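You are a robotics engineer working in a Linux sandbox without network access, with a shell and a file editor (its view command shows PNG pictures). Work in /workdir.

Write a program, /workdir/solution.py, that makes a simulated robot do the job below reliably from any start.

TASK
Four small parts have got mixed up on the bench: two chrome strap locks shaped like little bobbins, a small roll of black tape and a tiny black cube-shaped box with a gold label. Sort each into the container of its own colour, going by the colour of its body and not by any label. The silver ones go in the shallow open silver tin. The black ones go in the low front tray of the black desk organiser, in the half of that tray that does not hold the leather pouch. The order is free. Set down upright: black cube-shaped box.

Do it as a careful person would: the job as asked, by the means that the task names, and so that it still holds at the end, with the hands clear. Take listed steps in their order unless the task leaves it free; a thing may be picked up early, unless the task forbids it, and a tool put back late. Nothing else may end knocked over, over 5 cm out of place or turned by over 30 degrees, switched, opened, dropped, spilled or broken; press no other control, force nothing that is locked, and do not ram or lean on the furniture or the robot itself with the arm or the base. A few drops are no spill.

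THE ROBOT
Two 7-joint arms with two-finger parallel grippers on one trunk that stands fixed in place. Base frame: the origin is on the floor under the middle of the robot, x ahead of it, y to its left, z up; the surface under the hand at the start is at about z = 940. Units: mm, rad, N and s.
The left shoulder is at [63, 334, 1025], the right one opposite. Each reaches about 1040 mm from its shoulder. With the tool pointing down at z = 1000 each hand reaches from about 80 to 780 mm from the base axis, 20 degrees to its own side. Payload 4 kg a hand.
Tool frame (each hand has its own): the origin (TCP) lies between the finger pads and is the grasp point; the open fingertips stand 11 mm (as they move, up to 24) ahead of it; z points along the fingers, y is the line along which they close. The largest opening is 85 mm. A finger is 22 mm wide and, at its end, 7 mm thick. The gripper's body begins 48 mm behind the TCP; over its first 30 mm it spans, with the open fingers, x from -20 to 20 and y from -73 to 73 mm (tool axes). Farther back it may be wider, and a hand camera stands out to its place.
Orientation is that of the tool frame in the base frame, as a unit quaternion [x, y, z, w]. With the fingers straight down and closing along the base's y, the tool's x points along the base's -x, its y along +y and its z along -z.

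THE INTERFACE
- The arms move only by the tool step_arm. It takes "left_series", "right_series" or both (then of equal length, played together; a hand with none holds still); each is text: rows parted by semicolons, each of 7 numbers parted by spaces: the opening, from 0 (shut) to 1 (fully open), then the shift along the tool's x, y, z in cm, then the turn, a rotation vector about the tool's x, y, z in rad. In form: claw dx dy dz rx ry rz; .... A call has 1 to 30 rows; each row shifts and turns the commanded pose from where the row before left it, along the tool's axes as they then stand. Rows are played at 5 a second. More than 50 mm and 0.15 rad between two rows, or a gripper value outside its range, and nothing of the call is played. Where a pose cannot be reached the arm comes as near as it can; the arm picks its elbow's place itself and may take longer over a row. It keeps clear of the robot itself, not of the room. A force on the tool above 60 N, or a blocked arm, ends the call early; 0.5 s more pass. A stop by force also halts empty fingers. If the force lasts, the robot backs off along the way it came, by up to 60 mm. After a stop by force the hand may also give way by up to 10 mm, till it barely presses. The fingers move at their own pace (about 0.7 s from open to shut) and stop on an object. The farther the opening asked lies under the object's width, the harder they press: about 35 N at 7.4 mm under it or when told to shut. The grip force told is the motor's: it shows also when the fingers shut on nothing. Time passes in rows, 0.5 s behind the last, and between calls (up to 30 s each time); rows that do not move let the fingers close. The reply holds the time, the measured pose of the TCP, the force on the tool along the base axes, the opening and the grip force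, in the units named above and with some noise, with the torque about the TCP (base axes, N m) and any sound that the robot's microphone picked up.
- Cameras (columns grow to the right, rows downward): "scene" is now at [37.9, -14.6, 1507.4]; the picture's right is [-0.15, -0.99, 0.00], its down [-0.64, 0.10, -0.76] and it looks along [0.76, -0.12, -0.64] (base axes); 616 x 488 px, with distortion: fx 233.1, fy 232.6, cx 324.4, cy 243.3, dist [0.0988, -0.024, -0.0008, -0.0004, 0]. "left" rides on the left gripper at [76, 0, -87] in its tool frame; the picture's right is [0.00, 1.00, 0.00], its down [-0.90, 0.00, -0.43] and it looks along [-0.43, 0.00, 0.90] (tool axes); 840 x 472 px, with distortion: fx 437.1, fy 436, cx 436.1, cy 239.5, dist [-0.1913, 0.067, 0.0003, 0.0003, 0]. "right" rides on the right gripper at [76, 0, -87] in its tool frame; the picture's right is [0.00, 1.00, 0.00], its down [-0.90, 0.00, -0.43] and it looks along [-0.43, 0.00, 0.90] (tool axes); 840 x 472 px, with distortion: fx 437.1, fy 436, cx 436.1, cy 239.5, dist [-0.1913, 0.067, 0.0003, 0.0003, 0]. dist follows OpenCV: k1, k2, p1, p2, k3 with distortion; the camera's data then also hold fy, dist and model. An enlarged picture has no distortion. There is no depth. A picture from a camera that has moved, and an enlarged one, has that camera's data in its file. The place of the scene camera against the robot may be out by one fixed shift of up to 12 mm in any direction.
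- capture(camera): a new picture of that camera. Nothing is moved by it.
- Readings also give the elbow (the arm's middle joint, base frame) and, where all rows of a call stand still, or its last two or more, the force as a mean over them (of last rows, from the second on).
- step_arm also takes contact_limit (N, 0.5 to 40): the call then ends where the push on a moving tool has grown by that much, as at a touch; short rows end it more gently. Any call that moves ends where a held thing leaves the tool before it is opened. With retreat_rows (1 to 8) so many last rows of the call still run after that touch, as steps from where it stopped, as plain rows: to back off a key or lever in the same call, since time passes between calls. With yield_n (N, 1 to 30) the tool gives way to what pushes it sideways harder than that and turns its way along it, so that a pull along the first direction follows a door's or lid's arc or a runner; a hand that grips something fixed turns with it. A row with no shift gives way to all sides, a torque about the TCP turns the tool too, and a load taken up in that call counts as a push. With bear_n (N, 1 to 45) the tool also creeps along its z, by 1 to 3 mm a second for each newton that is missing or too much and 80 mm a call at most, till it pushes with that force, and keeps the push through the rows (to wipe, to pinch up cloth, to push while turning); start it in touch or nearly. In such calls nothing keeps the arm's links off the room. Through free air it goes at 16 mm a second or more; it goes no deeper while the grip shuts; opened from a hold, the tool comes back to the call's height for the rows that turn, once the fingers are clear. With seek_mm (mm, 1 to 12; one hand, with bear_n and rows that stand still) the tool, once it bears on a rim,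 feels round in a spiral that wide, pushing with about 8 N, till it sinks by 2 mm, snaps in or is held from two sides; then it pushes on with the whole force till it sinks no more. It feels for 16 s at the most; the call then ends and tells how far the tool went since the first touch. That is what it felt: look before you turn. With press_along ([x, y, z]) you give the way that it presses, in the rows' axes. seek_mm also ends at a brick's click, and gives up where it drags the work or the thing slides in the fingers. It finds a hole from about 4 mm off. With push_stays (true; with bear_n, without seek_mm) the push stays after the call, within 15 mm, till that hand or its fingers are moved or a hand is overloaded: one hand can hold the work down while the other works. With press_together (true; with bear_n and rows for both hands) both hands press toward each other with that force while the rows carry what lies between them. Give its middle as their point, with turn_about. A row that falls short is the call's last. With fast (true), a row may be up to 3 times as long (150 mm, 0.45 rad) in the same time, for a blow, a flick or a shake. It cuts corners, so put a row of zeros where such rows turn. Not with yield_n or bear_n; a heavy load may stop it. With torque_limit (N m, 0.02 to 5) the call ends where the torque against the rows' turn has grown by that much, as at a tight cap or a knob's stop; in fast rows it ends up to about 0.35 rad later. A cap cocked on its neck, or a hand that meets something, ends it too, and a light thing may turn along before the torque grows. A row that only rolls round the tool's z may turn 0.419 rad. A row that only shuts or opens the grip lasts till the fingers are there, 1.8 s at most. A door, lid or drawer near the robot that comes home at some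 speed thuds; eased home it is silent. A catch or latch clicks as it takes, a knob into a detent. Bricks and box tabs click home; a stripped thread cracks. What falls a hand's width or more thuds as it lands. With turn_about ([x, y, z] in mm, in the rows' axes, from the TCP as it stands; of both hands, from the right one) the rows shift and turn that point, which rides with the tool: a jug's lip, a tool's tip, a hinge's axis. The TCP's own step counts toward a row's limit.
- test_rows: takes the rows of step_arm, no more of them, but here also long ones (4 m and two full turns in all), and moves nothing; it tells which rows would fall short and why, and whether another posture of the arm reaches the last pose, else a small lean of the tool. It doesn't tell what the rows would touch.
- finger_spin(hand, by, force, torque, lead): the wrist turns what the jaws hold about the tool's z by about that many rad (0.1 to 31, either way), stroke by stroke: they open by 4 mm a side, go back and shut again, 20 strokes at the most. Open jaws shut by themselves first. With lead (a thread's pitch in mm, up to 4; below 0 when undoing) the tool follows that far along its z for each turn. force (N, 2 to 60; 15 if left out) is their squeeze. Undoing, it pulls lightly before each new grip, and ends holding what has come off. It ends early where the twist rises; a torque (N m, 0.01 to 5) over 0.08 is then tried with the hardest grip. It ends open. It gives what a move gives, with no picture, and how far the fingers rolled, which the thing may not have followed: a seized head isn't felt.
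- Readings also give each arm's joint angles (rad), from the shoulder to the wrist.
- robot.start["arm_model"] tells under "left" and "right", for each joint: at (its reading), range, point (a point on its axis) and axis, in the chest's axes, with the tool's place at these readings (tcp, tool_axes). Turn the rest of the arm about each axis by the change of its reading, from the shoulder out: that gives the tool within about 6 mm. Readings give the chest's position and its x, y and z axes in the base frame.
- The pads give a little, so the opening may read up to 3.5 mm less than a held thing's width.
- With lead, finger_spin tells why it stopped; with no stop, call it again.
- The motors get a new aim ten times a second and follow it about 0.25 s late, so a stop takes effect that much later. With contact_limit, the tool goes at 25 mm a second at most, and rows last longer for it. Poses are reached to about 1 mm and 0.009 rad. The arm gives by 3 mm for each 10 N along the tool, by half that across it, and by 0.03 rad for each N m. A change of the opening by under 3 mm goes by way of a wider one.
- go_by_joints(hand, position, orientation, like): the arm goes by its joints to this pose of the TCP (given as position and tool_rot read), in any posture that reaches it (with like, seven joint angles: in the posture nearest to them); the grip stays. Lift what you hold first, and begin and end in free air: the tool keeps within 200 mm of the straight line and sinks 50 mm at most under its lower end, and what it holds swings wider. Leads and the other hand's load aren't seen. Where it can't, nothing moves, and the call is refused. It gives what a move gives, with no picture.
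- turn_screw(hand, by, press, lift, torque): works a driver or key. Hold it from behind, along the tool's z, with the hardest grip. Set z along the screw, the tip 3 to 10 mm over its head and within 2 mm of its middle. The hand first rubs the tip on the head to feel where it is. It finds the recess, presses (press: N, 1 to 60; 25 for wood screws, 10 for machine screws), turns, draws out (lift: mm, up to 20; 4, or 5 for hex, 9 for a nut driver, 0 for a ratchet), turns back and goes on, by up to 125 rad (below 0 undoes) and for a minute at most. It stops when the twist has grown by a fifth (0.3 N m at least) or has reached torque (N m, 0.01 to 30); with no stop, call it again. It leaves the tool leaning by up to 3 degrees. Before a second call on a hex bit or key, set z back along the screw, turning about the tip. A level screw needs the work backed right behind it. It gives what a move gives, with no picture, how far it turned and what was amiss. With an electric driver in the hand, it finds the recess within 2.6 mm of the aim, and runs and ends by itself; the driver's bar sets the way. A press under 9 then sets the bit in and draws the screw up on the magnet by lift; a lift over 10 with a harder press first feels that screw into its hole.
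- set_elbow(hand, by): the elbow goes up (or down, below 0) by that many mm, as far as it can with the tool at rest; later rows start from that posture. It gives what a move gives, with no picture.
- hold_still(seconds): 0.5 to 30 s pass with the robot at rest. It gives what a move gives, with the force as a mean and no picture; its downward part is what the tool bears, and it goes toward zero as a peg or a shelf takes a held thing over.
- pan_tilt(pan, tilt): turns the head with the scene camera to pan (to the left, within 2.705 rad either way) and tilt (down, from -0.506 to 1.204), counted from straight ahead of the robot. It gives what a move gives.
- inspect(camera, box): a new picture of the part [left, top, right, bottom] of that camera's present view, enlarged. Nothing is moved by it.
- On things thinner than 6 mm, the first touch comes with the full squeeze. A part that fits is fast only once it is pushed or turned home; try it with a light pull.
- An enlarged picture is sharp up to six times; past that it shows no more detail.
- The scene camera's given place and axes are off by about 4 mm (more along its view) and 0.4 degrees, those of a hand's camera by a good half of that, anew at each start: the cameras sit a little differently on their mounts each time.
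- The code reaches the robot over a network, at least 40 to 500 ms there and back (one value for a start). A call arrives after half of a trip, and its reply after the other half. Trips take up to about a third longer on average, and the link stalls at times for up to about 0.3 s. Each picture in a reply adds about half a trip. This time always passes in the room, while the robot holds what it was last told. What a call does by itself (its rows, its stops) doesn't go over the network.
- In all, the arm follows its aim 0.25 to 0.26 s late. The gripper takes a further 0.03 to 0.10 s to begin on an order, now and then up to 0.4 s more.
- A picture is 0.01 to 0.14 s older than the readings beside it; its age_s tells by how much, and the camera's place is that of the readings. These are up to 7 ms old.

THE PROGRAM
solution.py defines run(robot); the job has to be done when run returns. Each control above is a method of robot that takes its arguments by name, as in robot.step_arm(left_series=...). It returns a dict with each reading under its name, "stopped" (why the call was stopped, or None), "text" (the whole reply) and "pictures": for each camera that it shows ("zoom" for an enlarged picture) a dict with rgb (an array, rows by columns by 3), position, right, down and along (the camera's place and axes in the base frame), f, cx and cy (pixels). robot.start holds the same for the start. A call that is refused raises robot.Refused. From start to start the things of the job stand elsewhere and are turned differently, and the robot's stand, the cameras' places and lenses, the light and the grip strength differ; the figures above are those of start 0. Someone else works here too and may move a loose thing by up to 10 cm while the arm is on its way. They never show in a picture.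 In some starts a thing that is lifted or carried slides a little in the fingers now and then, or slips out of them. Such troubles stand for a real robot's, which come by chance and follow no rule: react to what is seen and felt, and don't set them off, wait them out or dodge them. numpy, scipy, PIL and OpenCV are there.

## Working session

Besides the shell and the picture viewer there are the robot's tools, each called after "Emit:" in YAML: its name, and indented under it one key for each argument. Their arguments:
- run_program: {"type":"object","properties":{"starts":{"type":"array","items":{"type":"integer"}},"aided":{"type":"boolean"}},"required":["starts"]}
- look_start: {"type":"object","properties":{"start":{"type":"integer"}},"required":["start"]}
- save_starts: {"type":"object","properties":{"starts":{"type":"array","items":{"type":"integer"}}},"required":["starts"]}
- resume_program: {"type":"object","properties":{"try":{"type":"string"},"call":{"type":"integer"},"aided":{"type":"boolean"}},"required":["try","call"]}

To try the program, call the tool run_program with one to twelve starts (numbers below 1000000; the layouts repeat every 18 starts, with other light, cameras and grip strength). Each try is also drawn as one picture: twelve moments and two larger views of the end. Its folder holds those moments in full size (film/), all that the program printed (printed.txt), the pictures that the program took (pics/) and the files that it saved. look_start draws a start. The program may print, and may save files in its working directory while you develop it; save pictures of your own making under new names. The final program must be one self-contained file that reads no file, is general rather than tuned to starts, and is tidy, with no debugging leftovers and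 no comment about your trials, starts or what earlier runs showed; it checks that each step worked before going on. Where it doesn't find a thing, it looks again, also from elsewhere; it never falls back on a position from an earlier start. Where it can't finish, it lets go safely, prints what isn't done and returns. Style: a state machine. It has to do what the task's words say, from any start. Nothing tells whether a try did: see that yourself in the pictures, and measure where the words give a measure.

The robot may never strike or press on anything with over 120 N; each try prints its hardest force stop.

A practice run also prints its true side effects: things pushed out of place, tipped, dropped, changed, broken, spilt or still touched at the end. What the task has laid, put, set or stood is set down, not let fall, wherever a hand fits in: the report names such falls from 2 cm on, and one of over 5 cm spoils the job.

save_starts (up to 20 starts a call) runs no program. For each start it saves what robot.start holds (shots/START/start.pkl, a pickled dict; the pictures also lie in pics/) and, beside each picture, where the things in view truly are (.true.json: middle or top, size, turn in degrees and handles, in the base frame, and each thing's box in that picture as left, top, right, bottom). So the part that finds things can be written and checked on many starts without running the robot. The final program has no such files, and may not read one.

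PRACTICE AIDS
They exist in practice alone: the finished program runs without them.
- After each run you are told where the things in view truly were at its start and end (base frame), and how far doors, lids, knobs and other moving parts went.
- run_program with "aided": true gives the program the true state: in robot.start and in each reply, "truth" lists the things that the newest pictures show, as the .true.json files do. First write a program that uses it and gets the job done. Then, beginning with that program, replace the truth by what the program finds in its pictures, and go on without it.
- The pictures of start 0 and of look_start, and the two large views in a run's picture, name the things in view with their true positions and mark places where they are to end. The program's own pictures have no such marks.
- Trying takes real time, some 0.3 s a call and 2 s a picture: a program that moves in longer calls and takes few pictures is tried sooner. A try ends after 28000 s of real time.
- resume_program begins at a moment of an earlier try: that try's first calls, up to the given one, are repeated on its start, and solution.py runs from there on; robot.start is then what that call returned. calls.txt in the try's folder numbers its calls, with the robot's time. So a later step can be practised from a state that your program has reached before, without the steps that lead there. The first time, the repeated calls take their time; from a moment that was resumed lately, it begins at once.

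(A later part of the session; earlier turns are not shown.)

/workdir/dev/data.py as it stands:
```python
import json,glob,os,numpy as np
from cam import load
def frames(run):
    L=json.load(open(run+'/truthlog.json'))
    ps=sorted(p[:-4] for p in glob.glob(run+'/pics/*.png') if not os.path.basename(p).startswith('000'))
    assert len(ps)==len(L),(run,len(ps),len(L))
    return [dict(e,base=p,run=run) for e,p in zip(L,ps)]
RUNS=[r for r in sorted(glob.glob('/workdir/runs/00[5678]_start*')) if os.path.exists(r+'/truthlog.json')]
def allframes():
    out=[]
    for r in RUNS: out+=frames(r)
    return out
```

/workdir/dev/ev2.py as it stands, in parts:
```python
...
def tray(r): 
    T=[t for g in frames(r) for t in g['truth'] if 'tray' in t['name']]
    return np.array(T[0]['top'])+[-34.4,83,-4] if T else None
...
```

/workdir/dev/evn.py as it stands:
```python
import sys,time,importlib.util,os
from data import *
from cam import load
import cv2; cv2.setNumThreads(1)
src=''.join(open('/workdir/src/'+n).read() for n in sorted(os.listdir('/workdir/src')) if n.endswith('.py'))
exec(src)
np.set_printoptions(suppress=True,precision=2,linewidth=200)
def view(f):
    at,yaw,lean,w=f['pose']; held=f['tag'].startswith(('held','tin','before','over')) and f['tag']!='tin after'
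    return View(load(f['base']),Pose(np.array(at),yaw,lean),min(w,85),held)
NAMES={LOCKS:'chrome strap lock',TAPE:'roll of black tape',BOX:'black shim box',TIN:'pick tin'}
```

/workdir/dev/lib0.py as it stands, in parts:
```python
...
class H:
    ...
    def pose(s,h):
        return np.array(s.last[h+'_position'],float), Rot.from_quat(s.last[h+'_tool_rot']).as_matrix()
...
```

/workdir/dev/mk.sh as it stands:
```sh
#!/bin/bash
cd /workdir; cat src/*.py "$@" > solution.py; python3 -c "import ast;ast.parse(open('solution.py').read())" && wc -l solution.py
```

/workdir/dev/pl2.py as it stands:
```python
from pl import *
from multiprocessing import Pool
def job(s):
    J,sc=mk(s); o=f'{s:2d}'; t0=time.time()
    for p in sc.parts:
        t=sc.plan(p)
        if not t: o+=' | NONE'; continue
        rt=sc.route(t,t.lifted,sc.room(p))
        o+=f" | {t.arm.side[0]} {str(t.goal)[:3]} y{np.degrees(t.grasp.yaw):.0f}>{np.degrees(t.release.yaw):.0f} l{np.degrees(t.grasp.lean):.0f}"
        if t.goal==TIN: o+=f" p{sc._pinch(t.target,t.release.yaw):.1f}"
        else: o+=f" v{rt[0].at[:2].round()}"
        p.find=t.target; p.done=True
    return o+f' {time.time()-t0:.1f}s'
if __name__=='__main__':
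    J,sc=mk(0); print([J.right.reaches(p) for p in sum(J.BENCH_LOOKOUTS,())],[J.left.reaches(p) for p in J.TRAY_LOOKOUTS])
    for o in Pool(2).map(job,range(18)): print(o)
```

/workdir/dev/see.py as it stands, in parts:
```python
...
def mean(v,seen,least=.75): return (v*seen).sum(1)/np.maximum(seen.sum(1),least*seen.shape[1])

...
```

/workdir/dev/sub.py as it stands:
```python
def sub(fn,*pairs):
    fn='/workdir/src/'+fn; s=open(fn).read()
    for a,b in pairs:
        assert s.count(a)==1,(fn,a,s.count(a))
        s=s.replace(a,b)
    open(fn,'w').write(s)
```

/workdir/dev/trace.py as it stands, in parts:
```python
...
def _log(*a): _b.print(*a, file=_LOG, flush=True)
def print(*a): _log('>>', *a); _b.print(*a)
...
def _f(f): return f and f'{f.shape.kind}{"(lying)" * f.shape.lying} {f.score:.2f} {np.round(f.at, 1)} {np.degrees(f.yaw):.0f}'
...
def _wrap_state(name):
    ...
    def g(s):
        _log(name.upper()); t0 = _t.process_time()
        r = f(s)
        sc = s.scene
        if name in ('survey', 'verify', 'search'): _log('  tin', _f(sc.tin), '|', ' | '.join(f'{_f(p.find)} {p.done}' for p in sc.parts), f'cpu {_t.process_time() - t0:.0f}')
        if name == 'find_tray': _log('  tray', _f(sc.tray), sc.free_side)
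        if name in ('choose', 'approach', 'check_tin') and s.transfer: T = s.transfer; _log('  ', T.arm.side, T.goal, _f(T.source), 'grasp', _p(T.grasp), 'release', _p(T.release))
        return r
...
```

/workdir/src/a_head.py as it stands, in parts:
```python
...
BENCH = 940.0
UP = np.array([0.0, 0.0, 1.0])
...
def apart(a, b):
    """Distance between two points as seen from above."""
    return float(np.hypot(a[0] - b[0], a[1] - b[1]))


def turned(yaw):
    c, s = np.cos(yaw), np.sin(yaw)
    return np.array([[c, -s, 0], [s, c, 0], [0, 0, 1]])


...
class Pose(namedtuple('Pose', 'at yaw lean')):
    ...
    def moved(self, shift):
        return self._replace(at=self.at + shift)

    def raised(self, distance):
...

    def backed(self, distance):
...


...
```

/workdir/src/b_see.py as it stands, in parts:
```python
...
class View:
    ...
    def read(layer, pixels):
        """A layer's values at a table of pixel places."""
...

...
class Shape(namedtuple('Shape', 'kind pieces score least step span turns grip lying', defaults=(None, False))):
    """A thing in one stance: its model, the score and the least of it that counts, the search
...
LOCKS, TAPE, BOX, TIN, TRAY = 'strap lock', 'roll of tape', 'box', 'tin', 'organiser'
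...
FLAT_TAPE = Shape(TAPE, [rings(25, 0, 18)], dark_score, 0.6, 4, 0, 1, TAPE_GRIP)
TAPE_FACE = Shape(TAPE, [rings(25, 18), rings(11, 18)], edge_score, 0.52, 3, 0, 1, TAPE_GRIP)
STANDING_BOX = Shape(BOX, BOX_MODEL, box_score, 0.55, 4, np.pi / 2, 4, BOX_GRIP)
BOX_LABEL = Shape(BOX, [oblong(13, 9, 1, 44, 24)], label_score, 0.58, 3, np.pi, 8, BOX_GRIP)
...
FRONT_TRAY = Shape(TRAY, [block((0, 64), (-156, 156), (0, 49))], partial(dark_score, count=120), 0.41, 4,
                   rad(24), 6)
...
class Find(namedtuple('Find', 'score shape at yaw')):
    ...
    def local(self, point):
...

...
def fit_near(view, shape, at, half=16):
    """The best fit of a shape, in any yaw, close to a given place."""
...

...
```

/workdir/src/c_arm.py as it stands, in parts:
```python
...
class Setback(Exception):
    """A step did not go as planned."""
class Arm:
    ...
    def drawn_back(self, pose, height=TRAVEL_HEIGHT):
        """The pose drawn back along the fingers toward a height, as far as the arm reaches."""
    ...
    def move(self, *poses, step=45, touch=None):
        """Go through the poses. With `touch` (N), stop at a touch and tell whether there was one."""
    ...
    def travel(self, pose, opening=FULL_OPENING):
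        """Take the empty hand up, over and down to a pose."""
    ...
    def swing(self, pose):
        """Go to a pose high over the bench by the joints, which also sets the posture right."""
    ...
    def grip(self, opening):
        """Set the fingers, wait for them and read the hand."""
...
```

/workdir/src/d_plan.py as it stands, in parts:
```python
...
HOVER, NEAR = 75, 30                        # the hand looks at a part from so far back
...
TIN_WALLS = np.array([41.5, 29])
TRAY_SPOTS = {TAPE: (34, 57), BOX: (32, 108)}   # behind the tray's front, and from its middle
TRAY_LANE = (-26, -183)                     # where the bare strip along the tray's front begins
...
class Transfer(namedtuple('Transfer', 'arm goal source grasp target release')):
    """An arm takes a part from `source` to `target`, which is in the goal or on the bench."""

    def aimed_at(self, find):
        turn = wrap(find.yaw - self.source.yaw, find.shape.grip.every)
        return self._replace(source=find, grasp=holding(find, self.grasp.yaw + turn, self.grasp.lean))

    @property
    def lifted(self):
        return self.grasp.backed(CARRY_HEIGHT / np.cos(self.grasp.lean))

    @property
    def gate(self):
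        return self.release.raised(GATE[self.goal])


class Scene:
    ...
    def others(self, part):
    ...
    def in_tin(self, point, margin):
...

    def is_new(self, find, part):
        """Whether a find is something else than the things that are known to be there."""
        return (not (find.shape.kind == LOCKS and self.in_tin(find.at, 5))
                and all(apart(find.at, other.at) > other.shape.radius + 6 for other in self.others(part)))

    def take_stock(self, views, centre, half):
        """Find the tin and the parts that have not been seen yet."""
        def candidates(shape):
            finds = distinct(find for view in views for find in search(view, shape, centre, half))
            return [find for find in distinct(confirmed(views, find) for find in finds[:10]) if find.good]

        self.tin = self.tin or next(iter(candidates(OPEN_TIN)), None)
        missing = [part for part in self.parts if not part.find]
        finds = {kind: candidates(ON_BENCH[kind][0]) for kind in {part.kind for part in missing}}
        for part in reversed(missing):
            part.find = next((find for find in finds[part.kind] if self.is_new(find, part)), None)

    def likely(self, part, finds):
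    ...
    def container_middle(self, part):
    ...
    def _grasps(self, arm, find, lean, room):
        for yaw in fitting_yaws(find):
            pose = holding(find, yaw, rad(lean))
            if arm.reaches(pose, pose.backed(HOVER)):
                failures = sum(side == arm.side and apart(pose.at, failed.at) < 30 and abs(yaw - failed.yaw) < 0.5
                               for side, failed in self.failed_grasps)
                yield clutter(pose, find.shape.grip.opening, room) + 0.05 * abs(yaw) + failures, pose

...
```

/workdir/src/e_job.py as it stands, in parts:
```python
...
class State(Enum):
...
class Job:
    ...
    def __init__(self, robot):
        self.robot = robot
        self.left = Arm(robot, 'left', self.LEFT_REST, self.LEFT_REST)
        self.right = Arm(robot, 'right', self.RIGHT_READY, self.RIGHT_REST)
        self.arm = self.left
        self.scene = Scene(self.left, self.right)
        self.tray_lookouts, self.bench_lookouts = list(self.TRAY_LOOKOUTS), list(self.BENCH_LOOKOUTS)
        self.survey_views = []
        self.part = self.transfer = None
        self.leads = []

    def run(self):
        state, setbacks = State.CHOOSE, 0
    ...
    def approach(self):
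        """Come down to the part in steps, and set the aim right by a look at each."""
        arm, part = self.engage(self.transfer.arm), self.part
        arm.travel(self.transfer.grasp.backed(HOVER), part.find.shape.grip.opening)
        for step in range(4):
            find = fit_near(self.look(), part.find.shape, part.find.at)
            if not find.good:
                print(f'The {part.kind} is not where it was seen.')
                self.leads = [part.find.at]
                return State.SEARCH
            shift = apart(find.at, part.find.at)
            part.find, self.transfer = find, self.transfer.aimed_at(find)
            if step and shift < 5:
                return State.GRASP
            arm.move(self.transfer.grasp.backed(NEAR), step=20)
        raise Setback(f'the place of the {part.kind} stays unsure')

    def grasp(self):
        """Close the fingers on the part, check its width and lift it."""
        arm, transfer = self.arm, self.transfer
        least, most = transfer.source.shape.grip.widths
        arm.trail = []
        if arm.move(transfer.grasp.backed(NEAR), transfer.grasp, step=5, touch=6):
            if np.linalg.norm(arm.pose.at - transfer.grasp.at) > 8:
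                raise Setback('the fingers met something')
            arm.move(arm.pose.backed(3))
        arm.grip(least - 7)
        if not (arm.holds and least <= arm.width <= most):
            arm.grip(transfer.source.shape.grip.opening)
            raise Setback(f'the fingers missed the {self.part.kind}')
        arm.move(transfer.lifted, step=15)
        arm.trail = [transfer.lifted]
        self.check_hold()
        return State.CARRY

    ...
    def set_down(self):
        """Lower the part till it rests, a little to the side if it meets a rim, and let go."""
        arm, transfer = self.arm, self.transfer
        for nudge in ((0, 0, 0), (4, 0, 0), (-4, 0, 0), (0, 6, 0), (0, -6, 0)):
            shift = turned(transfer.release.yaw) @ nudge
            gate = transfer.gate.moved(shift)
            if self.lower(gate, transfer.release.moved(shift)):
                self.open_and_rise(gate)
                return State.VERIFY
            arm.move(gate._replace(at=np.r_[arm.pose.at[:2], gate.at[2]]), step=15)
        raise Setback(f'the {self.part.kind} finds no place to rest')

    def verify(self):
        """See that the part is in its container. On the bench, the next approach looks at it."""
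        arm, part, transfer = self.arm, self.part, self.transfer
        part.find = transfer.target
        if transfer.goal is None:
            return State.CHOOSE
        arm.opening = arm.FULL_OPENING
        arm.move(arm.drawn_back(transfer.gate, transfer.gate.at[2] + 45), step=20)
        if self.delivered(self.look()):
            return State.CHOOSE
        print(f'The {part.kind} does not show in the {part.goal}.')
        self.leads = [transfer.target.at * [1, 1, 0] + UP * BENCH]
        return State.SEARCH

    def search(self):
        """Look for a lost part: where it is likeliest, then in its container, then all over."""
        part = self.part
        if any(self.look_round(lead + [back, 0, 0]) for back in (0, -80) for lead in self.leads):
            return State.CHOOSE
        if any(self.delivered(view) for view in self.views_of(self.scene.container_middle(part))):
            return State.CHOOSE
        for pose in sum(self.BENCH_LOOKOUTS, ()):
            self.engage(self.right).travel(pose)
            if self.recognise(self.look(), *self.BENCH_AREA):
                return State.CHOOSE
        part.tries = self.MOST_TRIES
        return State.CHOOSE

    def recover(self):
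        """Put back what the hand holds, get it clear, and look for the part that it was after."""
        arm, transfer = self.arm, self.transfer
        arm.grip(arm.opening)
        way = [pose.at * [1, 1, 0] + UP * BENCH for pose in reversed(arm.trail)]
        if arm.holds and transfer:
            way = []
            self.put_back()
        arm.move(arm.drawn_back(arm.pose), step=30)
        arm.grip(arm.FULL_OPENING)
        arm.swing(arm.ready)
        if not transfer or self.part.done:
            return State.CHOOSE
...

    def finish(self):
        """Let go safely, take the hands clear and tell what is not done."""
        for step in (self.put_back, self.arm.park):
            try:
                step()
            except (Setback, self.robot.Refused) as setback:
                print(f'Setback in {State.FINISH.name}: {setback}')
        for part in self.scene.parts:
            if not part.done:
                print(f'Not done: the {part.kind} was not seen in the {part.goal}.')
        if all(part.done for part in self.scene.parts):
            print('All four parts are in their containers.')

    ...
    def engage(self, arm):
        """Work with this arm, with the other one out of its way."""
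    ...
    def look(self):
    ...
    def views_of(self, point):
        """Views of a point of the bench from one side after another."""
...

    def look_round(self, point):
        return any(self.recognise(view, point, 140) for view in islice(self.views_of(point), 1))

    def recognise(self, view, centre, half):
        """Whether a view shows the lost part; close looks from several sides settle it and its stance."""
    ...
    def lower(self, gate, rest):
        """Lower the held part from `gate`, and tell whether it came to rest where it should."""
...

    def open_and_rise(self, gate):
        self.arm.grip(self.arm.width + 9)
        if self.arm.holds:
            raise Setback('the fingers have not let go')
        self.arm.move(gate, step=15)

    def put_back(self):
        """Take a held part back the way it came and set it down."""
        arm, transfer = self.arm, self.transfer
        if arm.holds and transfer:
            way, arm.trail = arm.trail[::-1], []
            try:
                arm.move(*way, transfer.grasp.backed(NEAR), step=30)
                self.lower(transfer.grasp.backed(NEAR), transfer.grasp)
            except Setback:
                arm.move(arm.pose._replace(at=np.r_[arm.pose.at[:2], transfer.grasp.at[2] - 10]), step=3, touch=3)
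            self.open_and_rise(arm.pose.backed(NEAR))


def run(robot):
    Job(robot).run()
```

```bash
cd /workdir; cut -c1-200 runs/009_start0/log.txt; grep -v "^    " runs/009_start12/log.txt | cut -c1-220
```

```text
CHOOSE
FIND_TRAY
    swing left t=2.4 goal [ 480  330 1220] y15 l15 at [ 481  330 1220] y15 l15 w 85.2 g 0.0 F [-0.4, 0.7, -0.6] q [0.1  0.09 0.05 1.23 0.07 1.57 2.84] 
    look #1
    move left t=6.2 goal [ 700  311 1100] y0 l15 at [ 698  309 1102] y0 l15 w 85.2 g 0.1 F [0.1, -0.3, 0.8] q [-0.01  0.63 -0.11  0.83  0.09  1.42  3.06] 
    look #2
    move left t=9.4 goal [ 480  330 1220] y15 l15 at [ 479  330 1219] y15 l15 w 85.2 g 0.1 F [0.6, -0.1, -0.4] q [-0.04  0.09 -0.11  1.25  0.09  1.56  2.82] 
  tray organiser 0.52 [733.2 339.  940. ] -0 -1.0
CHOOSE
SURVEY
    swing right t=13.1 goal [ 270 -230 1170] y0 l-8 at [ 270 -231 1170] y0 l-8 w 85.3 g 0.1 F [-0.7, -0.3, 0.3] q [ 0.43 -0.1   0.05  1.57 -0.05  1.8   2.76] 
    look #3
    move right t=15.3 goal [ 420 -200 1200] y0 l0 at [ 425 -200 1197] y-0 l-0 w 85.3 g 0.1 F [-0.4, -0.3, 0.8] q [ 0.39  0.2   0.08  1.15 -0.01  1.8   2.82] 
    look #4
    move right t=17.5 goal [ 560 -150 1180] y0 l5 at [ 560 -150 1179] y-0 l5 w 85.3 g 0.1 F [-0.1, 0.9, 0.2] q [0.39 0.52 0.06 0.74 0.   1.81 2.8 ] 
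    look #5
    move right t=19.4 goal [ 640 -170 1150] y0 l17 at [ 640 -171 1148] y-0 l17 w 85.3 g 0.1 F [0.2, 0.4, -0.2] q [0.37 0.51 0.11 0.89 0.03 1.46 2.86] 
    look #6
  tin tin 0.64 [554.8 -22.  940. ] -1 | strap lock 0.55 [ 300.3 -125.   940. ] 0 False | strap lock 0.56 [424.7 -79.1 940. ] 0 False | roll of tape 0.79 [ 314.6 -261.6  940. ] 0 False | box 0.78 [ 468
CHOOSE
   right tin strap lock 0.55 [ 300.3 -125.   940. ] 0 grasp [ 300 -125  974] y0 l0 release [538 -22 978] y0 l0
APPROACH
    move right t=43.1 goal [ 300 -125 1049] y0 l0 at [ 301 -122 1048] y-0 l0 w 40.0 g 0.2 F [0.1, -0.8, -0.2] q [ 0.61  0.04 -0.1   1.81  0.01  1.29  2.42] 
    look #7
    move right t=45.2 goal [ 301 -125 1004] y0 l0 at [ 299 -125 1003] y-0 l0 w 40.0 g 0.1 F [1.0, 0.5, 0.2] q [ 0.6   0.07 -0.11  1.93  0.01  1.14  2.42] 
    look #8
   right tin strap lock 0.55 [ 300.7 -124.8  940. ] 0 grasp [ 301 -125  974] y0 l0 release [538 -22 978] y0 l0
GRASP
    move right t=48.2 goal [ 301 -125  974] y0 l0 at [ 301 -125  973] y0 l-0 w 40.0 g 0.1 F [-0.1, 0.4, 0.8] q [ 0.6   0.11 -0.11  1.99  0.02  1.03  2.42] 
    grip right t=49.6 goal (2,) at [ 301 -125  973] y0 l0 w 12.2 g 29.4 F [0.5, 0.6, -0.7] q [ 0.6   0.11 -0.11  2.    0.02  1.03  2.42] 
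    move right t=51.3 goal [ 301 -125 1032] y0 l0 at [ 300 -124 1034] y0 l0 w 12.2 g 29.7 F [0.3, -0.6, -0.4] q [ 0.59  0.05 -0.12  1.85  0.01  1.24  2.43] 
CARRY
    move right t=54.5 goal [ 538  -22 1032] y0 l0 at [ 539  -22 1033] y0 l-0 w 12.2 g 29.5 F [0.2, -0.9, 0.4] q [ 0.58  0.65  0.01  0.97 -0.    1.52  2.58] 
CHECK_TIN
    look #9
    move right t=56.3 goal [ 538  -22 1003] y0 l0 at [ 537  -22 1002] y0 l0 w 12.2 g 29.2 F [-0.4, -0.3, 0.2] q [ 0.59  0.66  0.04  1.06 -0.02  1.42  2.59] 
    look #10
    move right t=59.0 goal [ 537  -22 1132] y0 l0 at [ 537  -24 1134] y0 l-0 w 12.2 g 29.1 F [-0.4, -0.2, 0.4] q [ 0.57  0.69  0.02  0.58 -0.01  1.87  2.58] 
    look #11
   right tin strap lock 0.55 [ 300.7 -124.8  940. ] 0 grasp [ 301 -125  974] y0 l0 release [538 -22 978] y0 l0
SET_DOWN
    move right t=67.7 goal [538 -22 992] y0 l0 at [536 -23 992] y-0 l0 w 12.2 g 29.4 F [1.1, -0.1, 0.0] q [ 0.58  0.66  0.02  1.09 -0.01  1.39  2.57] 
    move right t=70.6 goal [538 -22 966] y0 l0 at [538 -22 977] y-0 l0 w 12.2 g 29.5 F [-0.1, 0.4, 0.4] q [ 0.59  0.67  0.04  1.12 -0.02  1.35  2.58] stopped in row 10 (right hand): the force on the t
    grip right t=71.8 goal (21.2,) at [537 -22 977] y-0 l0 w 21.5 g 0.0 F [-0.5, 0.1, 1.4] q [ 0.59  0.67  0.04  1.12 -0.02  1.35  2.58] 
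    move right t=73.0 goal [ 538  -22 1003] y0 l0 at [ 537  -23 1003] y-0 l0 w 21.5 g 0.2 F [0.2, -0.3, -0.2] q [ 0.59  0.65  0.03  1.06 -0.02  1.42  2.58] 
VERIFY
    move right t=74.4 goal [ 538  -22 1053] y0 l0 at [ 538  -23 1052] y0 l0 w 84.9 g 0.2 F [-0.2, 0.9, -0.8] q [ 0.58  0.64  0.02  0.93 -0.01  1.57  2.58] 
    look #12
  tin tin 0.64 [555.8 -20.4 940. ] -1 | strap lock 0.68 [536.7 -21.2 944. ] 0 True | strap lock 0.56 [424.7 -79.1 940. ] 0 False | roll of tape 0.79 [ 314.6 -261.6  940. ] 0 False | box 0.78 [ 468.  -
CHOOSE
   right tin strap lock 0.56 [424.7 -79.1 940. ] 0 grasp [425 -79 974] y15 l0 release [573 -21 978] y0 l0
APPROACH
    move right t=78.3 goal [ 425  -79 1049] y15 l0 at [ 422  -80 1048] y15 l-0 w 40.6 g 0.1 F [0.3, -0.9, 0.3] q [ 0.56  0.32 -0.05  1.46  0.01  1.36  2.8 ] 
    look #13
    move right t=80.3 goal [ 426  -80 1004] y15 l0 at [ 426  -81 1004] y15 l-0 w 40.6 g 0.0 F [-0.3, -1.1, 0.6] q [ 0.55  0.36 -0.06  1.55  0.02  1.24  2.79] 
    look #14
   right tin strap lock 0.61 [424.9 -80.3 940. ] 0 grasp [425 -80 974] y15 l0 release [573 -21 978] y0 l0
GRASP
    move right t=83.2 goal [425 -80 974] y15 l0 at [426 -80 973] y15 l-0 w 40.6 g 0.1 F [-0.3, 0.0, -1.0] q [ 0.55  0.39 -0.07  1.61  0.03  1.14  2.79] 
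    grip right t=84.6 goal (2,) at [426 -81 974] y15 l-0 w 11.9 g 26.1 F [-0.3, -0.3, -0.5] q [ 0.54  0.38 -0.07  1.62  0.02  1.14  2.79] 
    move right t=86.2 goal [ 425  -80 1032] y15 l0 at [ 425  -79 1032] y15 l-0 w 11.9 g 26.2 F [-0.2, -0.1, -0.7] q [ 0.57  0.34 -0.04  1.49  0.01  1.31  2.8 ] 
CARRY
    move right t=88.2 goal [ 573  -21 1032] y0 l0 at [ 574  -21 1031] y0 l-0 w 11.9 g 26.6 F [-0.2, 0.8, -0.2] q [ 0.54  0.75  0.01  0.8  -0.01  1.6   2.61] 
CHECK_TIN
    look #15
    move right t=90.3 goal [ 573  -21 1003] y0 l0 at [ 573  -21 1004] y0 l0 w 11.9 g 26.3 F [0.0, 0.1, -0.5] q [ 0.56  0.74  0.04  0.9  -0.02  1.5   2.62] 
    look #16
   right tin strap lock 0.61 [424.9 -80.3 940. ] 0 grasp [425 -80 974] y15 l0 release [573 -21 978] y0 l0
SET_DOWN
    move right t=92.5 goal [573 -21 992] y0 l0 at [573 -21 992] y0 l0 w 11.9 g 26.5 F [0.1, 0.2, -0.8] q [ 0.56  0.74  0.04  0.93 -0.02  1.46  2.62] 
    move right t=95.5 goal [573 -21 966] y0 l0 at [573 -20 977] y0 l0 w 11.6 g 26.9 F [0.7, -0.2, 1.8] q [ 0.56  0.75  0.03  0.96 -0.02  1.42  2.61] stopped in row 11 (right hand): the force on the to
    grip right t=96.7 goal (20.6,) at [573 -20 977] y0 l0 w 20.2 g 0.0 F [0.9, -0.2, 0.6] q [ 0.56  0.75  0.03  0.96 -0.02  1.42  2.61] 
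    move right t=97.9 goal [ 573  -21 1003] y0 l0 at [ 575  -21 1003] y-0 l-0 w 20.2 g 0.1 F [1.3, 1.2, -1.5] q [ 0.55  0.75  0.02  0.88 -0.02  1.51  2.61] 
VERIFY
    move right t=99.3 goal [ 573  -21 1053] y0 l0 at [ 572  -22 1052] y-0 l-0 w 84.9 g 0.0 F [0.7, -1.0, -0.5] q [ 0.54  0.74  0.02  0.74 -0.02  1.66  2.6 ] 
    look #17
  tin tin 0.71 [556.4 -20.  940. ] -2 | strap lock 0.76 [537.3 -21.1 944. ] 0 True | strap lock 0.59 [572.6 -18.7 944. ] 0 True | roll of tape 0.79 [ 314.6 -261.6  940. ] 0 False | box 0.78 [ 468.  -2
CHOOSE
   left organiser roll of tape 0.79 [ 314.6 -261.6  940. ] 0 grasp [ 312 -262  967] y0 l14 release [765 282 975] y-0 l14
APPROACH
    move right t=103.4 goal [ 420 -300 1150] y-15 l0 at [ 419 -304 1153] y-15 l-0 w 84.9 g 0.1 F [0.1, 0.3, 0.9] q [ 0.18  0.11  0.13  1.4  -0.01  1.63  2.83] 
    swing right t=107.7 goal [ 250 -680 1170] y-85 l0 at [ 250 -680 1170] y-85 l0 w 84.9 g 0.1 F [0.0, -0.8, -1.6] q [-1.06  0.21  0.02  1.23 -0.    1.71  2.74] 
    move left t=112.3 goal [ 294 -262 1040] y0 l14 at [ 291 -260 1039] y0 l14 w 76.5 g 0.0 F [0.1, 0.3, -0.4] q [ 1.16  0.83 -0.48  0.72  0.6   1.63  1.69] 
    look #18
    move left t=114.3 goal [ 311 -264  997] y0 l14 at [ 308 -262  995] y0 l14 w 76.5 g 0.0 F [0.0, 0.1, 0.0] q [ 1.12  0.85 -0.48  0.81  0.6   1.52  1.67] 
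    look #19
   left organiser roll of tape 0.70 [ 321.8 -263.4  940. ] 0 grasp [ 320 -263  967] y0 l14 release [765 282 975] y-0 l14
GRASP
    move left t=117.2 goal [ 320 -263  967] y0 l14 at [ 318 -264  966] y0 l14 w 76.5 g 0.1 F [-0.3, 0.2, 0.1] q [ 1.09  0.87 -0.48  0.87  0.6   1.44  1.66] 
    grip left t=118.6 goal (38,) at [ 318 -264  966] y-0 l14 w 49.4 g 34.3 F [0.0, -0.8, 1.6] q [ 1.09  0.87 -0.48  0.87  0.6   1.44  1.66] 
    move left t=120.5 goal [ 305 -263 1025] y0 l14 at [ 304 -262 1024] y-0 l14 w 49.4 g 34.8 F [0.4, 0.0, -0.3] q [ 1.13  0.84 -0.48  0.74  0.59  1.59  1.7 ] 
CARRY
    move left t=126.7 goal [ 705  282 1031] y-0 l14 at [ 706  282 1030] y-1 l14 w 49.4 g 34.7 F [-0.6, -0.7, -0.9] q [-0.17  0.73 -0.58  0.98  0.44  1.29  2.84] 
SET_DOWN
    move left t=131.7 goal [765 282 989] y-0 l14 at [764 282 989] y-0 l14 w 49.4 g 34.7 F [1.2, -0.6, 0.3] q [-0.1   0.9  -0.54  0.74  0.48  1.33  2.88] 
    move left t=134.6 goal [765 282 963] y-0 l14 at [764 281 974] y-0 l14 w 49.4 g 34.7 F [0.0, 1.4, 0.3] q [-0.1   0.91 -0.54  0.78  0.48  1.29  2.87] stopped in row 10 (left hand): the force on the 
    grip left t=136.2 goal (58.4,) at [765 281 974] y-0 l14 w 58.4 g 0.0 F [0.1, -0.7, 0.0] q [-0.1   0.91 -0.54  0.78  0.48  1.29  2.87] 
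    move left t=137.8 goal [ 765  282 1031] y-0 l14 at [ 766  278 1032] y-0 l14 w 58.4 g 0.0 F [-0.2, 0.8, 0.1] q [-0.05  0.92 -0.53  0.57  0.47  1.48  2.92] 
VERIFY
    move left t=139.3 goal [ 753  282 1080] y-0 l14 at [ 753  282 1079] y-0 l14 w 85.1 g 0.0 F [-0.5, 0.1, -0.8] q [-0.03  0.89 -0.53  0.45  0.47  1.61  2.95] 
    look #20
  tin tin 0.71 [556.4 -20.  940. ] -2 | strap lock 0.76 [537.3 -21.1 944. ] 0 True | strap lock 0.59 [572.6 -18.7 944. ] 0 True | roll of tape 0.75 [765.3 280.2 948. ] 0 True | box 0.78 [ 468.  -218.6
CHOOSE
   left organiser box 0.78 [ 468.  -218.6  940. ] 0 grasp [ 461 -219  986] y0 l18 release [757 231 994] y-0 l18
APPROACH
    move left t=144.3 goal [ 437 -219 1057] y0 l18 at [ 439 -219 1062] y0 l18 w 58.8 g 0.0 F [-0.5, 0.8, 1.2] q [ 0.97  0.85 -0.44  0.61  0.62  1.61  1.95] 
    look #21
    move left t=146.3 goal [ 458 -221 1015] y0 l18 at [ 458 -220 1013] y-0 l18 w 58.8 g 0.1 F [-0.4, -0.4, -1.2] q [ 0.93  0.88 -0.44  0.71  0.62  1.49  1.93] 
    look #22
   left organiser box 0.70 [ 475.2 -220.2  940. ] 0 grasp [ 468 -220  986] y0 l18 release [757 231 994] y-0 l18
GRASP
    move left t=149.2 goal [ 468 -220  986] y0 l18 at [ 471 -219  985] y0 l18 w 58.8 g 0.1 F [0.0, -0.2, 0.1] q [ 0.9   0.9  -0.44  0.76  0.63  1.43  1.92] 
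    grip left t=150.6 goal (21,) at [ 470 -219  985] y0 l18 w 32.0 g 34.7 F [1.1, 0.8, 1.0] q [ 0.9   0.9  -0.44  0.76  0.63  1.42  1.92] 
    move left t=152.4 goal [ 449 -220 1044] y0 l18 at [ 450 -220 1043] y-0 l18 w 32.0 g 34.3 F [-0.5, 0.7, 0.2] q [ 0.95  0.87 -0.44  0.63  0.62  1.57  1.96] 
CARRY
    move left t=157.5 goal [ 699  231 1050] y-0 l18 at [ 698  230 1050] y-0 l18 w 32.0 g 34.5 F [1.2, -1.2, -0.2] q [-0.1   0.68 -0.62  1.03  0.5   1.25  2.71] 
SET_DOWN
    move left t=162.5 goal [ 757  231 1008] y-0 l18 at [ 757  231 1008] y-0 l18 w 32.0 g 34.2 F [-0.4, -0.5, -0.7] q [-0.05  0.84 -0.58  0.85  0.54  1.25  2.75] 
    move left t=165.4 goal [757 231 982] y-0 l18 at [757 232 993] y-0 l18 w 32.0 g 34.1 F [-1.1, -0.6, 1.2] q [-0.06  0.84 -0.58  0.89  0.54  1.21  2.74] stopped in row 11 (left hand): the force on th
    grip left t=166.7 goal (41.0,) at [757 232 993] y-0 l18 w 41.0 g 0.1 F [0.2, 0.3, -0.6] q [-0.06  0.84 -0.58  0.89  0.54  1.21  2.74] 
    move left t=168.3 goal [ 757  231 1050] y-0 l18 at [ 757  230 1050] y-0 l18 w 41.0 g 0.0 F [-0.1, 0.9, 1.1] q [-0.02  0.84 -0.58  0.71  0.53  1.38  2.79] 
VERIFY
    move left t=169.7 goal [ 742  231 1098] y-0 l18 at [ 741  231 1098] y-0 l18 w 85.1 g 0.1 F [0.1, -0.4, 0.0] q [-0.    0.8  -0.58  0.62  0.52  1.5   2.82] 
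    look #23
  tin tin 0.71 [556.4 -20.  940. ] -2 | strap lock 0.76 [537.3 -21.1 944. ] 0 True | strap lock 0.59 [572.6 -18.7 944. ] 0 True | roll of tape 0.75 [765.3 280.2 948. ] 0 True | box 0.73 [759.7 231.6 9
CHOOSE
FINISH
    move left t=173.0 goal [ 480  330 1220] y15 l15 at [ 477  330 1216] y15 l15 w 85.1 g 0.0 F [-0.6, -0.3, 0.4] q [-0.46  0.12 -0.61  1.25  0.17  1.56  2.76] 
>> All four parts are in their containers.
CHOOSE
FIND_TRAY
  tray organiser 0.54 [778.8 341.6 940. ] 0 -1.0
CHOOSE
SURVEY
  tin tin 0.71 [699. -65. 940.] 11 | strap lock 0.51 [300.  -99.3 940. ] 0 False | strap lock 0.60 [366.8 -86.9 940. ] 0 False | roll of tape 0.78 [ 300.  -181.4  940. ] 0 False | box 0.77 [ 520.  -219.6  940. ] 0 False 
CHOOSE
   right tin strap lock 0.51 [300.  -99.3 940. ] 0 grasp [297 -98 975] y-15 l8 release [679 -68 979] y0 l8
APPROACH
   right tin strap lock 0.61 [301.9 -95.9 940. ] 0 grasp [299 -95 975] y-15 l8 release [679 -68 979] y0 l8
GRASP
CARRY
CHECK_TIN
   right tin strap lock 0.61 [301.9 -95.9 940. ] 0 grasp [299 -95 975] y-15 l8 release [679 -68 979] y0 l8
SET_DOWN
VERIFY
  tin tin 0.75 [699.6 -63.8 940. ] 10 | strap lock 0.62 [681.6 -69.  944. ] 0 True | strap lock 0.60 [366.8 -86.9 940. ] 0 False | roll of tape 0.78 [ 300.  -181.4  940. ] 0 False | box 0.77 [ 520.  -219.6  940. ] 0 Fals
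CHOOSE
   right tin strap lock 0.60 [366.8 -86.9 940. ] 0 grasp [360 -87 976] y0 l16 release [710 -61 980] y0 l16
APPROACH
   right tin strap lock 0.65 [366.1 -86.6 940. ] 0 grasp [359 -87 976] y0 l16 release [710 -61 980] y0 l16
GRASP
CARRY
CHECK_TIN
   right tin strap lock 0.65 [366.1 -86.6 940. ] 0 grasp [359 -87 976] y0 l16 release [710 -61 980] y0 l16
SET_DOWN
VERIFY
  tin tin 0.73 [699.6 -63.8 940. ] 11 | strap lock 0.70 [681.8 -69.4 944. ] 0 True | strap lock 0.60 [714.2 -60.1 944. ] 0 True | roll of tape 0.78 [ 300.  -181.4  940. ] 0 False | box 0.77 [ 520.  -219.6  940. ] 0 False
CHOOSE
   left organiser roll of tape 0.78 [ 300.  -181.4  940. ] 0 grasp [ 297 -181  968] y0 l17 release [810 285 976] y0 l17
APPROACH
   left organiser roll of tape 0.83 [ 298.8 -181.8  940. ] 0 grasp [ 296 -182  968] y0 l17 release [810 285 976] y0 l17
GRASP
CARRY
SET_DOWN
VERIFY
  tin tin 0.73 [699.6 -63.8 940. ] 11 | strap lock 0.70 [681.8 -69.4 944. ] 0 True | strap lock 0.60 [714.2 -60.1 944. ] 0 True | roll of tape 0.63 [811.2 283.6 948. ] 0 True | box 0.77 [ 520.  -219.6  940. ] 0 False cpu
CHOOSE
   left organiser box 0.77 [ 520.  -219.6  940. ] 0 grasp [ 513 -220  986] y0 l18 release [803 234 994] y0 l18
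APPROACH
   left organiser box 0.83 [ 520.6 -220.8  940. ] 0 grasp [ 513 -221  986] y0 l18 release [803 234 994] y0 l18
GRASP
CARRY
SET_DOWN
VERIFY
  tin tin 0.73 [699.6 -63.8 940. ] 11 | strap lock 0.70 [681.8 -69.4 944. ] 0 True | strap lock 0.60 [714.2 -60.1 944. ] 0 True | roll of tape 0.63 [811.2 283.6 948. ] 0 True | box 0.80 [812.  233.6 948. ] 0 True cpu 0
CHOOSE
FINISH
>> All four parts are in their containers.
```

View /workdir/runs/009_start0/film.png

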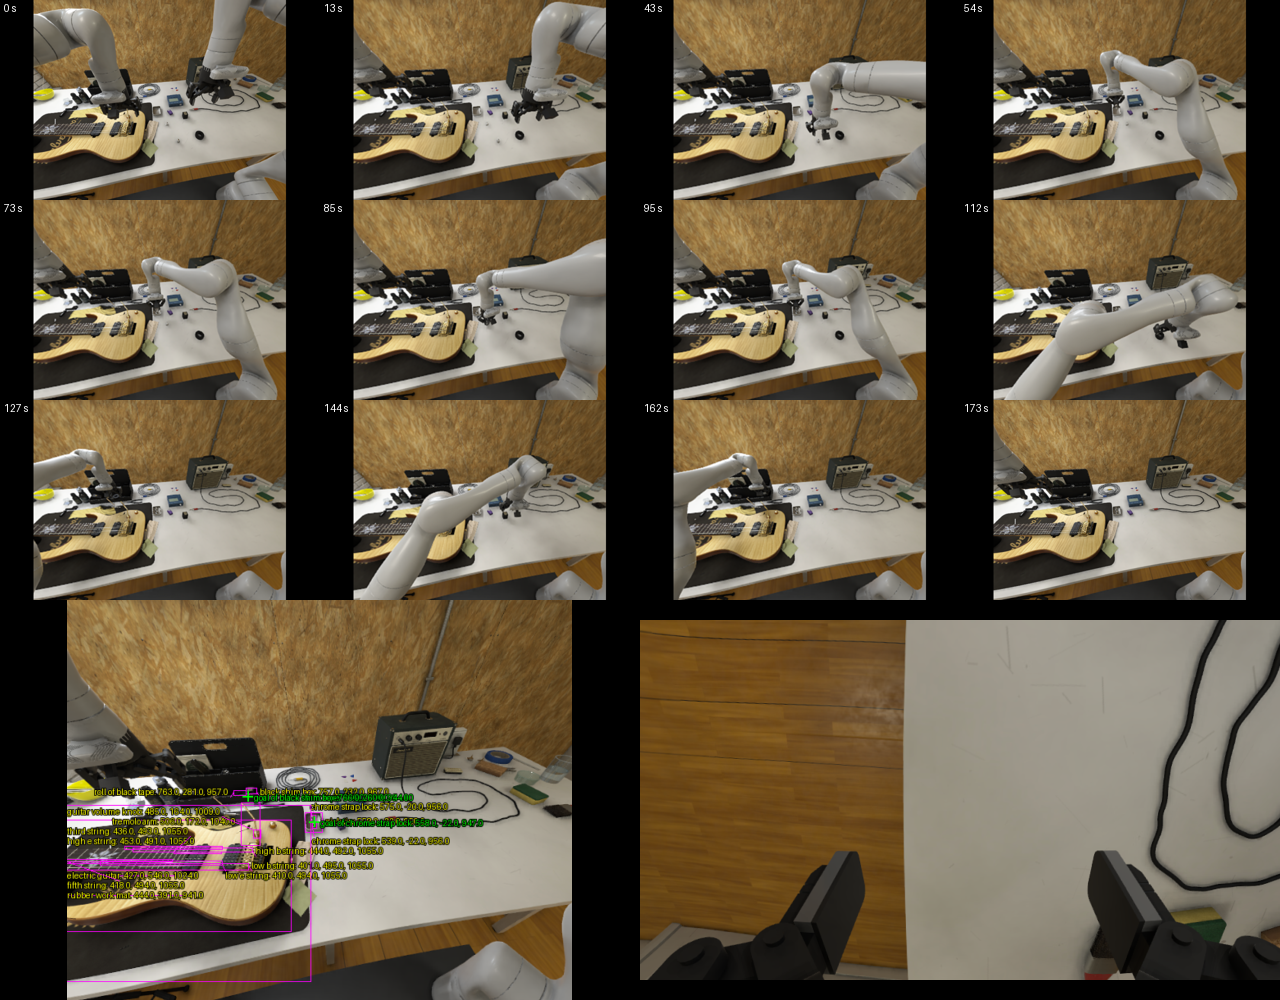

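```bash
cd /workdir/dev; cat > ev3.py <<'E'
from evn import *
from multiprocessing import Pool
BAD=('006_start3','006_start4','006_start7')
def job(r):
    if r[-10:] in BAD: return None
    T=[t for g in frames(r) for t in g['truth'] if 'tray' in t['name']]
    if not T: return None
    O=np.array(T[0]['top'])+[-34.4,83,-4]; o={}
    for f in frames(r):
        tag=f['tag']
        if tag=='org_near':
            g=fit_near(view(f),FRONT_TRAY,O,8); o['tray']=(g.at-O)[:2]
        for sh in (FLAT_TAPE,TAPE_FACE,STANDING_BOX,BOX_LABEL):
            for st in('hover','near'):
                if tag==st+' '+NAMES[sh.kind]:
                    t=[t for t in f['truth'] if t['name']==NAMES[sh.kind]][0]; c=np.r_[t['centre'][:2],BENCH]
                    if apart(c,f['pose'][0])>45: continue
                    g=fit_near(view(f),sh,c); o[st+sh.kind[-4:]+('2' if sh in(TAPE_FACE,BOX_LABEL) else '')]=((g.at-c)@turned(f['pose'][1]))[:2]
    return r[-11:],o
Shape.__eq__=lambda a,b:a is b
if __name__=='__main__':
    R=[x for x in Pool(2).map(job,RUNS) if x and 'tray' in x[1]]
    for k in sorted({k for _,o in R for k in o}):
        a=np.array([o[k] for _,o in R if k in o]); d=np.array([o[k]-o['tray'] for _,o in R if k in o])
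        print(f'{k:11s}',len(a),'mean',a.mean(0),'sd',a.std(0),' minus tray: mean',d.mean(0),'sd',d.std(0),'x range',d[:,0].min().round(1),d[:,0].max().round(1))
E
python3 ev3.py
```

```text
hoverbox    13 mean [ 1.81 -0.02] sd [2.67 1.26]  minus tray: mean [ 2.12 -0.02] sd [0.91 1.09] x range 0.6 3.6
hoverbox2   13 mean [-0.47  0.05] sd [2.78 1.29]  minus tray: mean [-0.16  0.05] sd [0.97 1.06] x range -1.6 1.2
hovertape   15 mean [ 0.47 -0.2 ] sd [2.42 1.37]  minus tray: mean [0.94 0.04] sd [0.47 1.17] x range 0.4 1.9
hovertape2  15 mean [ 0.18 -0.01] sd [2.45 1.34]  minus tray: mean [0.64 0.23] sd [0.6  1.25] x range -0.3 2.1
nearbox     9 mean [ 1.58 -0.69] sd [3.03 1.31]  minus tray: mean [ 2.67 -0.27] sd [1.1  1.05] x range 1.2 4.4
nearbox2    9 mean [-0.82 -0.47] sd [2.9  1.61]  minus tray: mean [ 0.27 -0.04] sd [2.15 0.87] x range -1.9 5.2
neartape    9 mean [ 0.15 -0.61] sd [2.4  1.56]  minus tray: mean [ 1.24 -0.19] sd [0.98 0.94] x range 0.0 2.9
neartape2   9 mean [ 0.3  -0.63] sd [2.48 1.66]  minus tray: mean [ 1.39 -0.21] sd [1.37 1.02] x range -0.0 4.0
tray        15 mean [-0.47 -0.24] sd [2.44 2.  ]  minus tray: mean [0. 0.] sd [0. 0.] x range 0.0 0.0
```

```bash
cd /workdir/dev; python3 - <<'E'
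from sub import sub
sub('d_plan.py',("{TAPE: (34, 57), BOX: (32, 108)}","{TAPE: (35, 57), BOX: (34, 108)}"),
('''    @property
    def lifted(self):''','''    def gripped_at(self, at):
        """The release moves ahead by as much as the hand has stood ahead of its aim at the grasp."""
        ahead = (at - self.grasp.at) @ turned(self.grasp.yaw) * [1, 0, 0]
        return self._replace(release=self.release.moved(turned(self.release.yaw) @ ahead))

    @property
    def lifted(self):'''),
('''    def is_new(self, find, part):
        """Whether a find is something else than the things that are known to be there."""
        return (not (find.shape.kind == LOCKS and self.in_tin(find.at, 5))
                and all(apart(find.at, other.at) > other.shape.radius + 6 for other in self.others(part)))
''','''    def in_organiser(self, point):
        return bool(self.tray) and (abs(self.tray.local(point)[:2] - [100, 0]) < [100, 160]).all()

    def is_loose(self, find, part):
        """Whether a find is outside the part's container, and is none of the other parts."""
        return (not self.in_organiser(find.at) and not (part.goal == TIN and self.in_tin(find.at, 5))
                and all(apart(find.at, other.at) > other.shape.radius + 6 for other in self.others(part)))
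'''),
("if self.is_new(find, part)), None)","if self.is_loose(find, part)), None)"),
("if self.is_new(find, part)\n","if self.is_loose(find, part)\n"))
s=open('/workdir/src/e_job.py').read()
a=s.index('    def search(self):'); b=s.index('    def finish(self):')
s=s[:a]+'''    def search(self):
        """Take the next of the looks for a lost part."""
        if not self.looks:
            self.part.tries = self.MOST_TRIES
            return State.CHOOSE
        return State.CHOOSE if self.looks.pop(0)() else State.SEARCH

    def recover(self):
        """Put back what the hand holds, get the hand clear, and look for the part that it was after."""
        arm, transfer = self.arm, self.transfer
        arm.grip(arm.opening)
        if transfer:
            way = [pose.at for pose in reversed(arm.trail)] if self.loaded else []
            if self.loaded and not arm.holds:
                self.plan_search(*way, self.part.find.at)
            else:
                self.scene.failed_grasps.append((transfer.arm, transfer.grasp))
                self.plan_search(self.part.find.at, *way)
            self.put_back()
            self.transfer = None
        arm.move(arm.drawn_back(arm.pose), step=30)
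        arm.grip(arm.FULL_OPENING)
        arm.swing(arm.ready)
        return State.SEARCH if self.looks else State.CHOOSE

'''+s[b:]
open('/workdir/src/e_job.py','w').write(s)
sub('e_job.py',
("        self.leads = []\n\n    def run","        self.loaded = False\n        self.looks = []\n\n    def run"),
("        self.part = self.transfer = None\n        if not scene.tray","        self.part, self.transfer, self.looks = None, None, []\n        if not scene.tray"),
("                self.leads = [part.find.at]\n","                self.transfer = None\n                self.plan_search(part.find.at)\n"),
("        arm.trail = []\n        if arm.move(","        if arm.move("),
('''        arm.move(transfer.lifted, step=15)
        arm.trail = [transfer.lifted]
''','''        self.transfer, self.loaded, arm.trail = transfer.gripped_at(arm.pose.at), True, []
        arm.move(transfer.lifted, step=15)
'''),
('''                self.open_and_rise(gate)
''','''                self.part.find = transfer.target
                self.let_go(gate)
'''),
('''        arm, part, transfer = self.arm, self.part, self.transfer
        part.find = transfer.target
''','''        arm, part, transfer = self.arm, self.part, self.transfer
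'''),
("        self.leads = [transfer.target.at * [1, 1, 0] + UP * BENCH]\n","        self.transfer = None\n        self.plan_search(part.find.at)\n"),
('''    def look_round(self, point):
        return any(self.recognise(view, point, 140) for view in islice(self.views_of(point), 1))
''','''    def plan_search(self, *places):
        """Line up the looks for a lost part: round these places, in its container, then all over."""
        leads = []
        for back, place in product((0, -90), places):
            lead = np.array([place[0] + back, place[1], BENCH])
            if all(apart(lead, other) > 80 for other in leads):
                leads.append(lead)
        self.looks = [partial(self.look_round, lead) for lead in leads] + [self.look_in_container]
        self.looks += [partial(self.look_from, pose) for row in self.BENCH_LOOKOUTS for pose in row]

    def look_round(self, point):
        return any(self.recognise(view, point, 140) for view in islice(self.views_of(point), 1))

    def look_in_container(self):
        return any(map(self.delivered, self.views_of(self.scene.container_middle(self.part))))

    def look_from(self, pose):
        self.engage(self.right).travel(pose)
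        return self.recognise(self.look(), *self.BENCH_AREA)
'''),
('''    def open_and_rise(self, gate):
        self.arm.grip(self.arm.width + 9)
        if self.arm.holds:
            raise Setback('the fingers have not let go')
        self.arm.move(gate, step=15)
''','''    def let_go(self, above):
        self.arm.grip(self.arm.width + 9)
        if self.arm.holds:
            raise Setback('the fingers have not let go')
        self.loaded = False
        self.arm.move(above, step=15)
'''))
s=open('/workdir/src/e_job.py').read()
a=s.index('    def put_back(self):'); b=s.index('def run(robot)')
s=s[:a]+'''    def put_back(self):
        """Take a held part back the way it came and set it down; failing that, set it down on the spot."""
        arm = self.arm
        if self.loaded and arm.holds:
            grasp = self.transfer.grasp
            way = [pose for pose in reversed(arm.trail) if pose.at[2] > grasp.at[2] + NEAR]
            try:
                arm.move(*way, grasp.backed(NEAR), step=30)
                self.lower(grasp.backed(NEAR), grasp)
            except Setback:
                if arm.holds:
                    arm.move(arm.pose.raised(grasp.at[2] - 10 - arm.pose.at[2]), step=3, touch=3)
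            self.let_go(arm.pose.backed(NEAR))
        self.loaded = False


'''+s[b:]
open('/workdir/src/e_job.py','w').write(s)
sub('d_plan.py',('''sum(side == arm.side and apart(pose.at, failed.at) < 30 and abs(yaw - failed.yaw) < 0.5
                               for side, failed in self.failed_grasps)''','''sum(other is arm and apart(pose.at, failed.at) < 30 and abs(yaw - failed.yaw) < 0.5
                               for other, failed in self.failed_grasps)'''))
sub('../dev/trace.py',("if name in ('survey', 'verify', 'search'):","if name == 'verify' or name == 'search' and r is State.CHOOSE: _log('  ->', _f(s.part.find), s.part.done, 'tin', _f(sc.tin))\n        if name == 'survey':"))
E
python3 pl2.py | sed -n '1p;4p;8p;14p;17,18p'; ./mk.sh dev/trace.py
```

```text
[True, True, True, True, True, True, True, True, True] [True, True, True]
 2 | r tin y0>0 l8 p0.1 | r tin y-60>0 l16 p0.1 | l org y0>-0 l14 v[599. -79.] | l org y0>-0 l26 v[ 443. -200.] 0.9s
 6 | r tin y0>0 l16 p0.5 | r tin y0>0 l16 p0.5 | l org y60>-0 l17 v[617. -42.] | l org y1>-0 l22 v[534. -71.] 0.5s
12 | r tin y-15>0 l8 p0.2 | r tin y0>0 l16 p0.2 | l org y15>0 l17 v[636. -15.] | l org y0>0 l22 v[537. -71.] 0.6s
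15 | r tin y-30>-30 l24 p0.7 | r tin y-15>-15 l24 p0.7 | l org y-45>0 l20 v[581. -80.] | l org y0>0 l30 v[ 486. -204.] 0.4s
16 | r tin y-30>0 l24 p0.6 | r tin y-15>0 l24 p0.6 | l org y0>0 l20 v[633. -55.] | l org y0>0 l22 v[538. -69.] 0.4s
1269 solution.py
```

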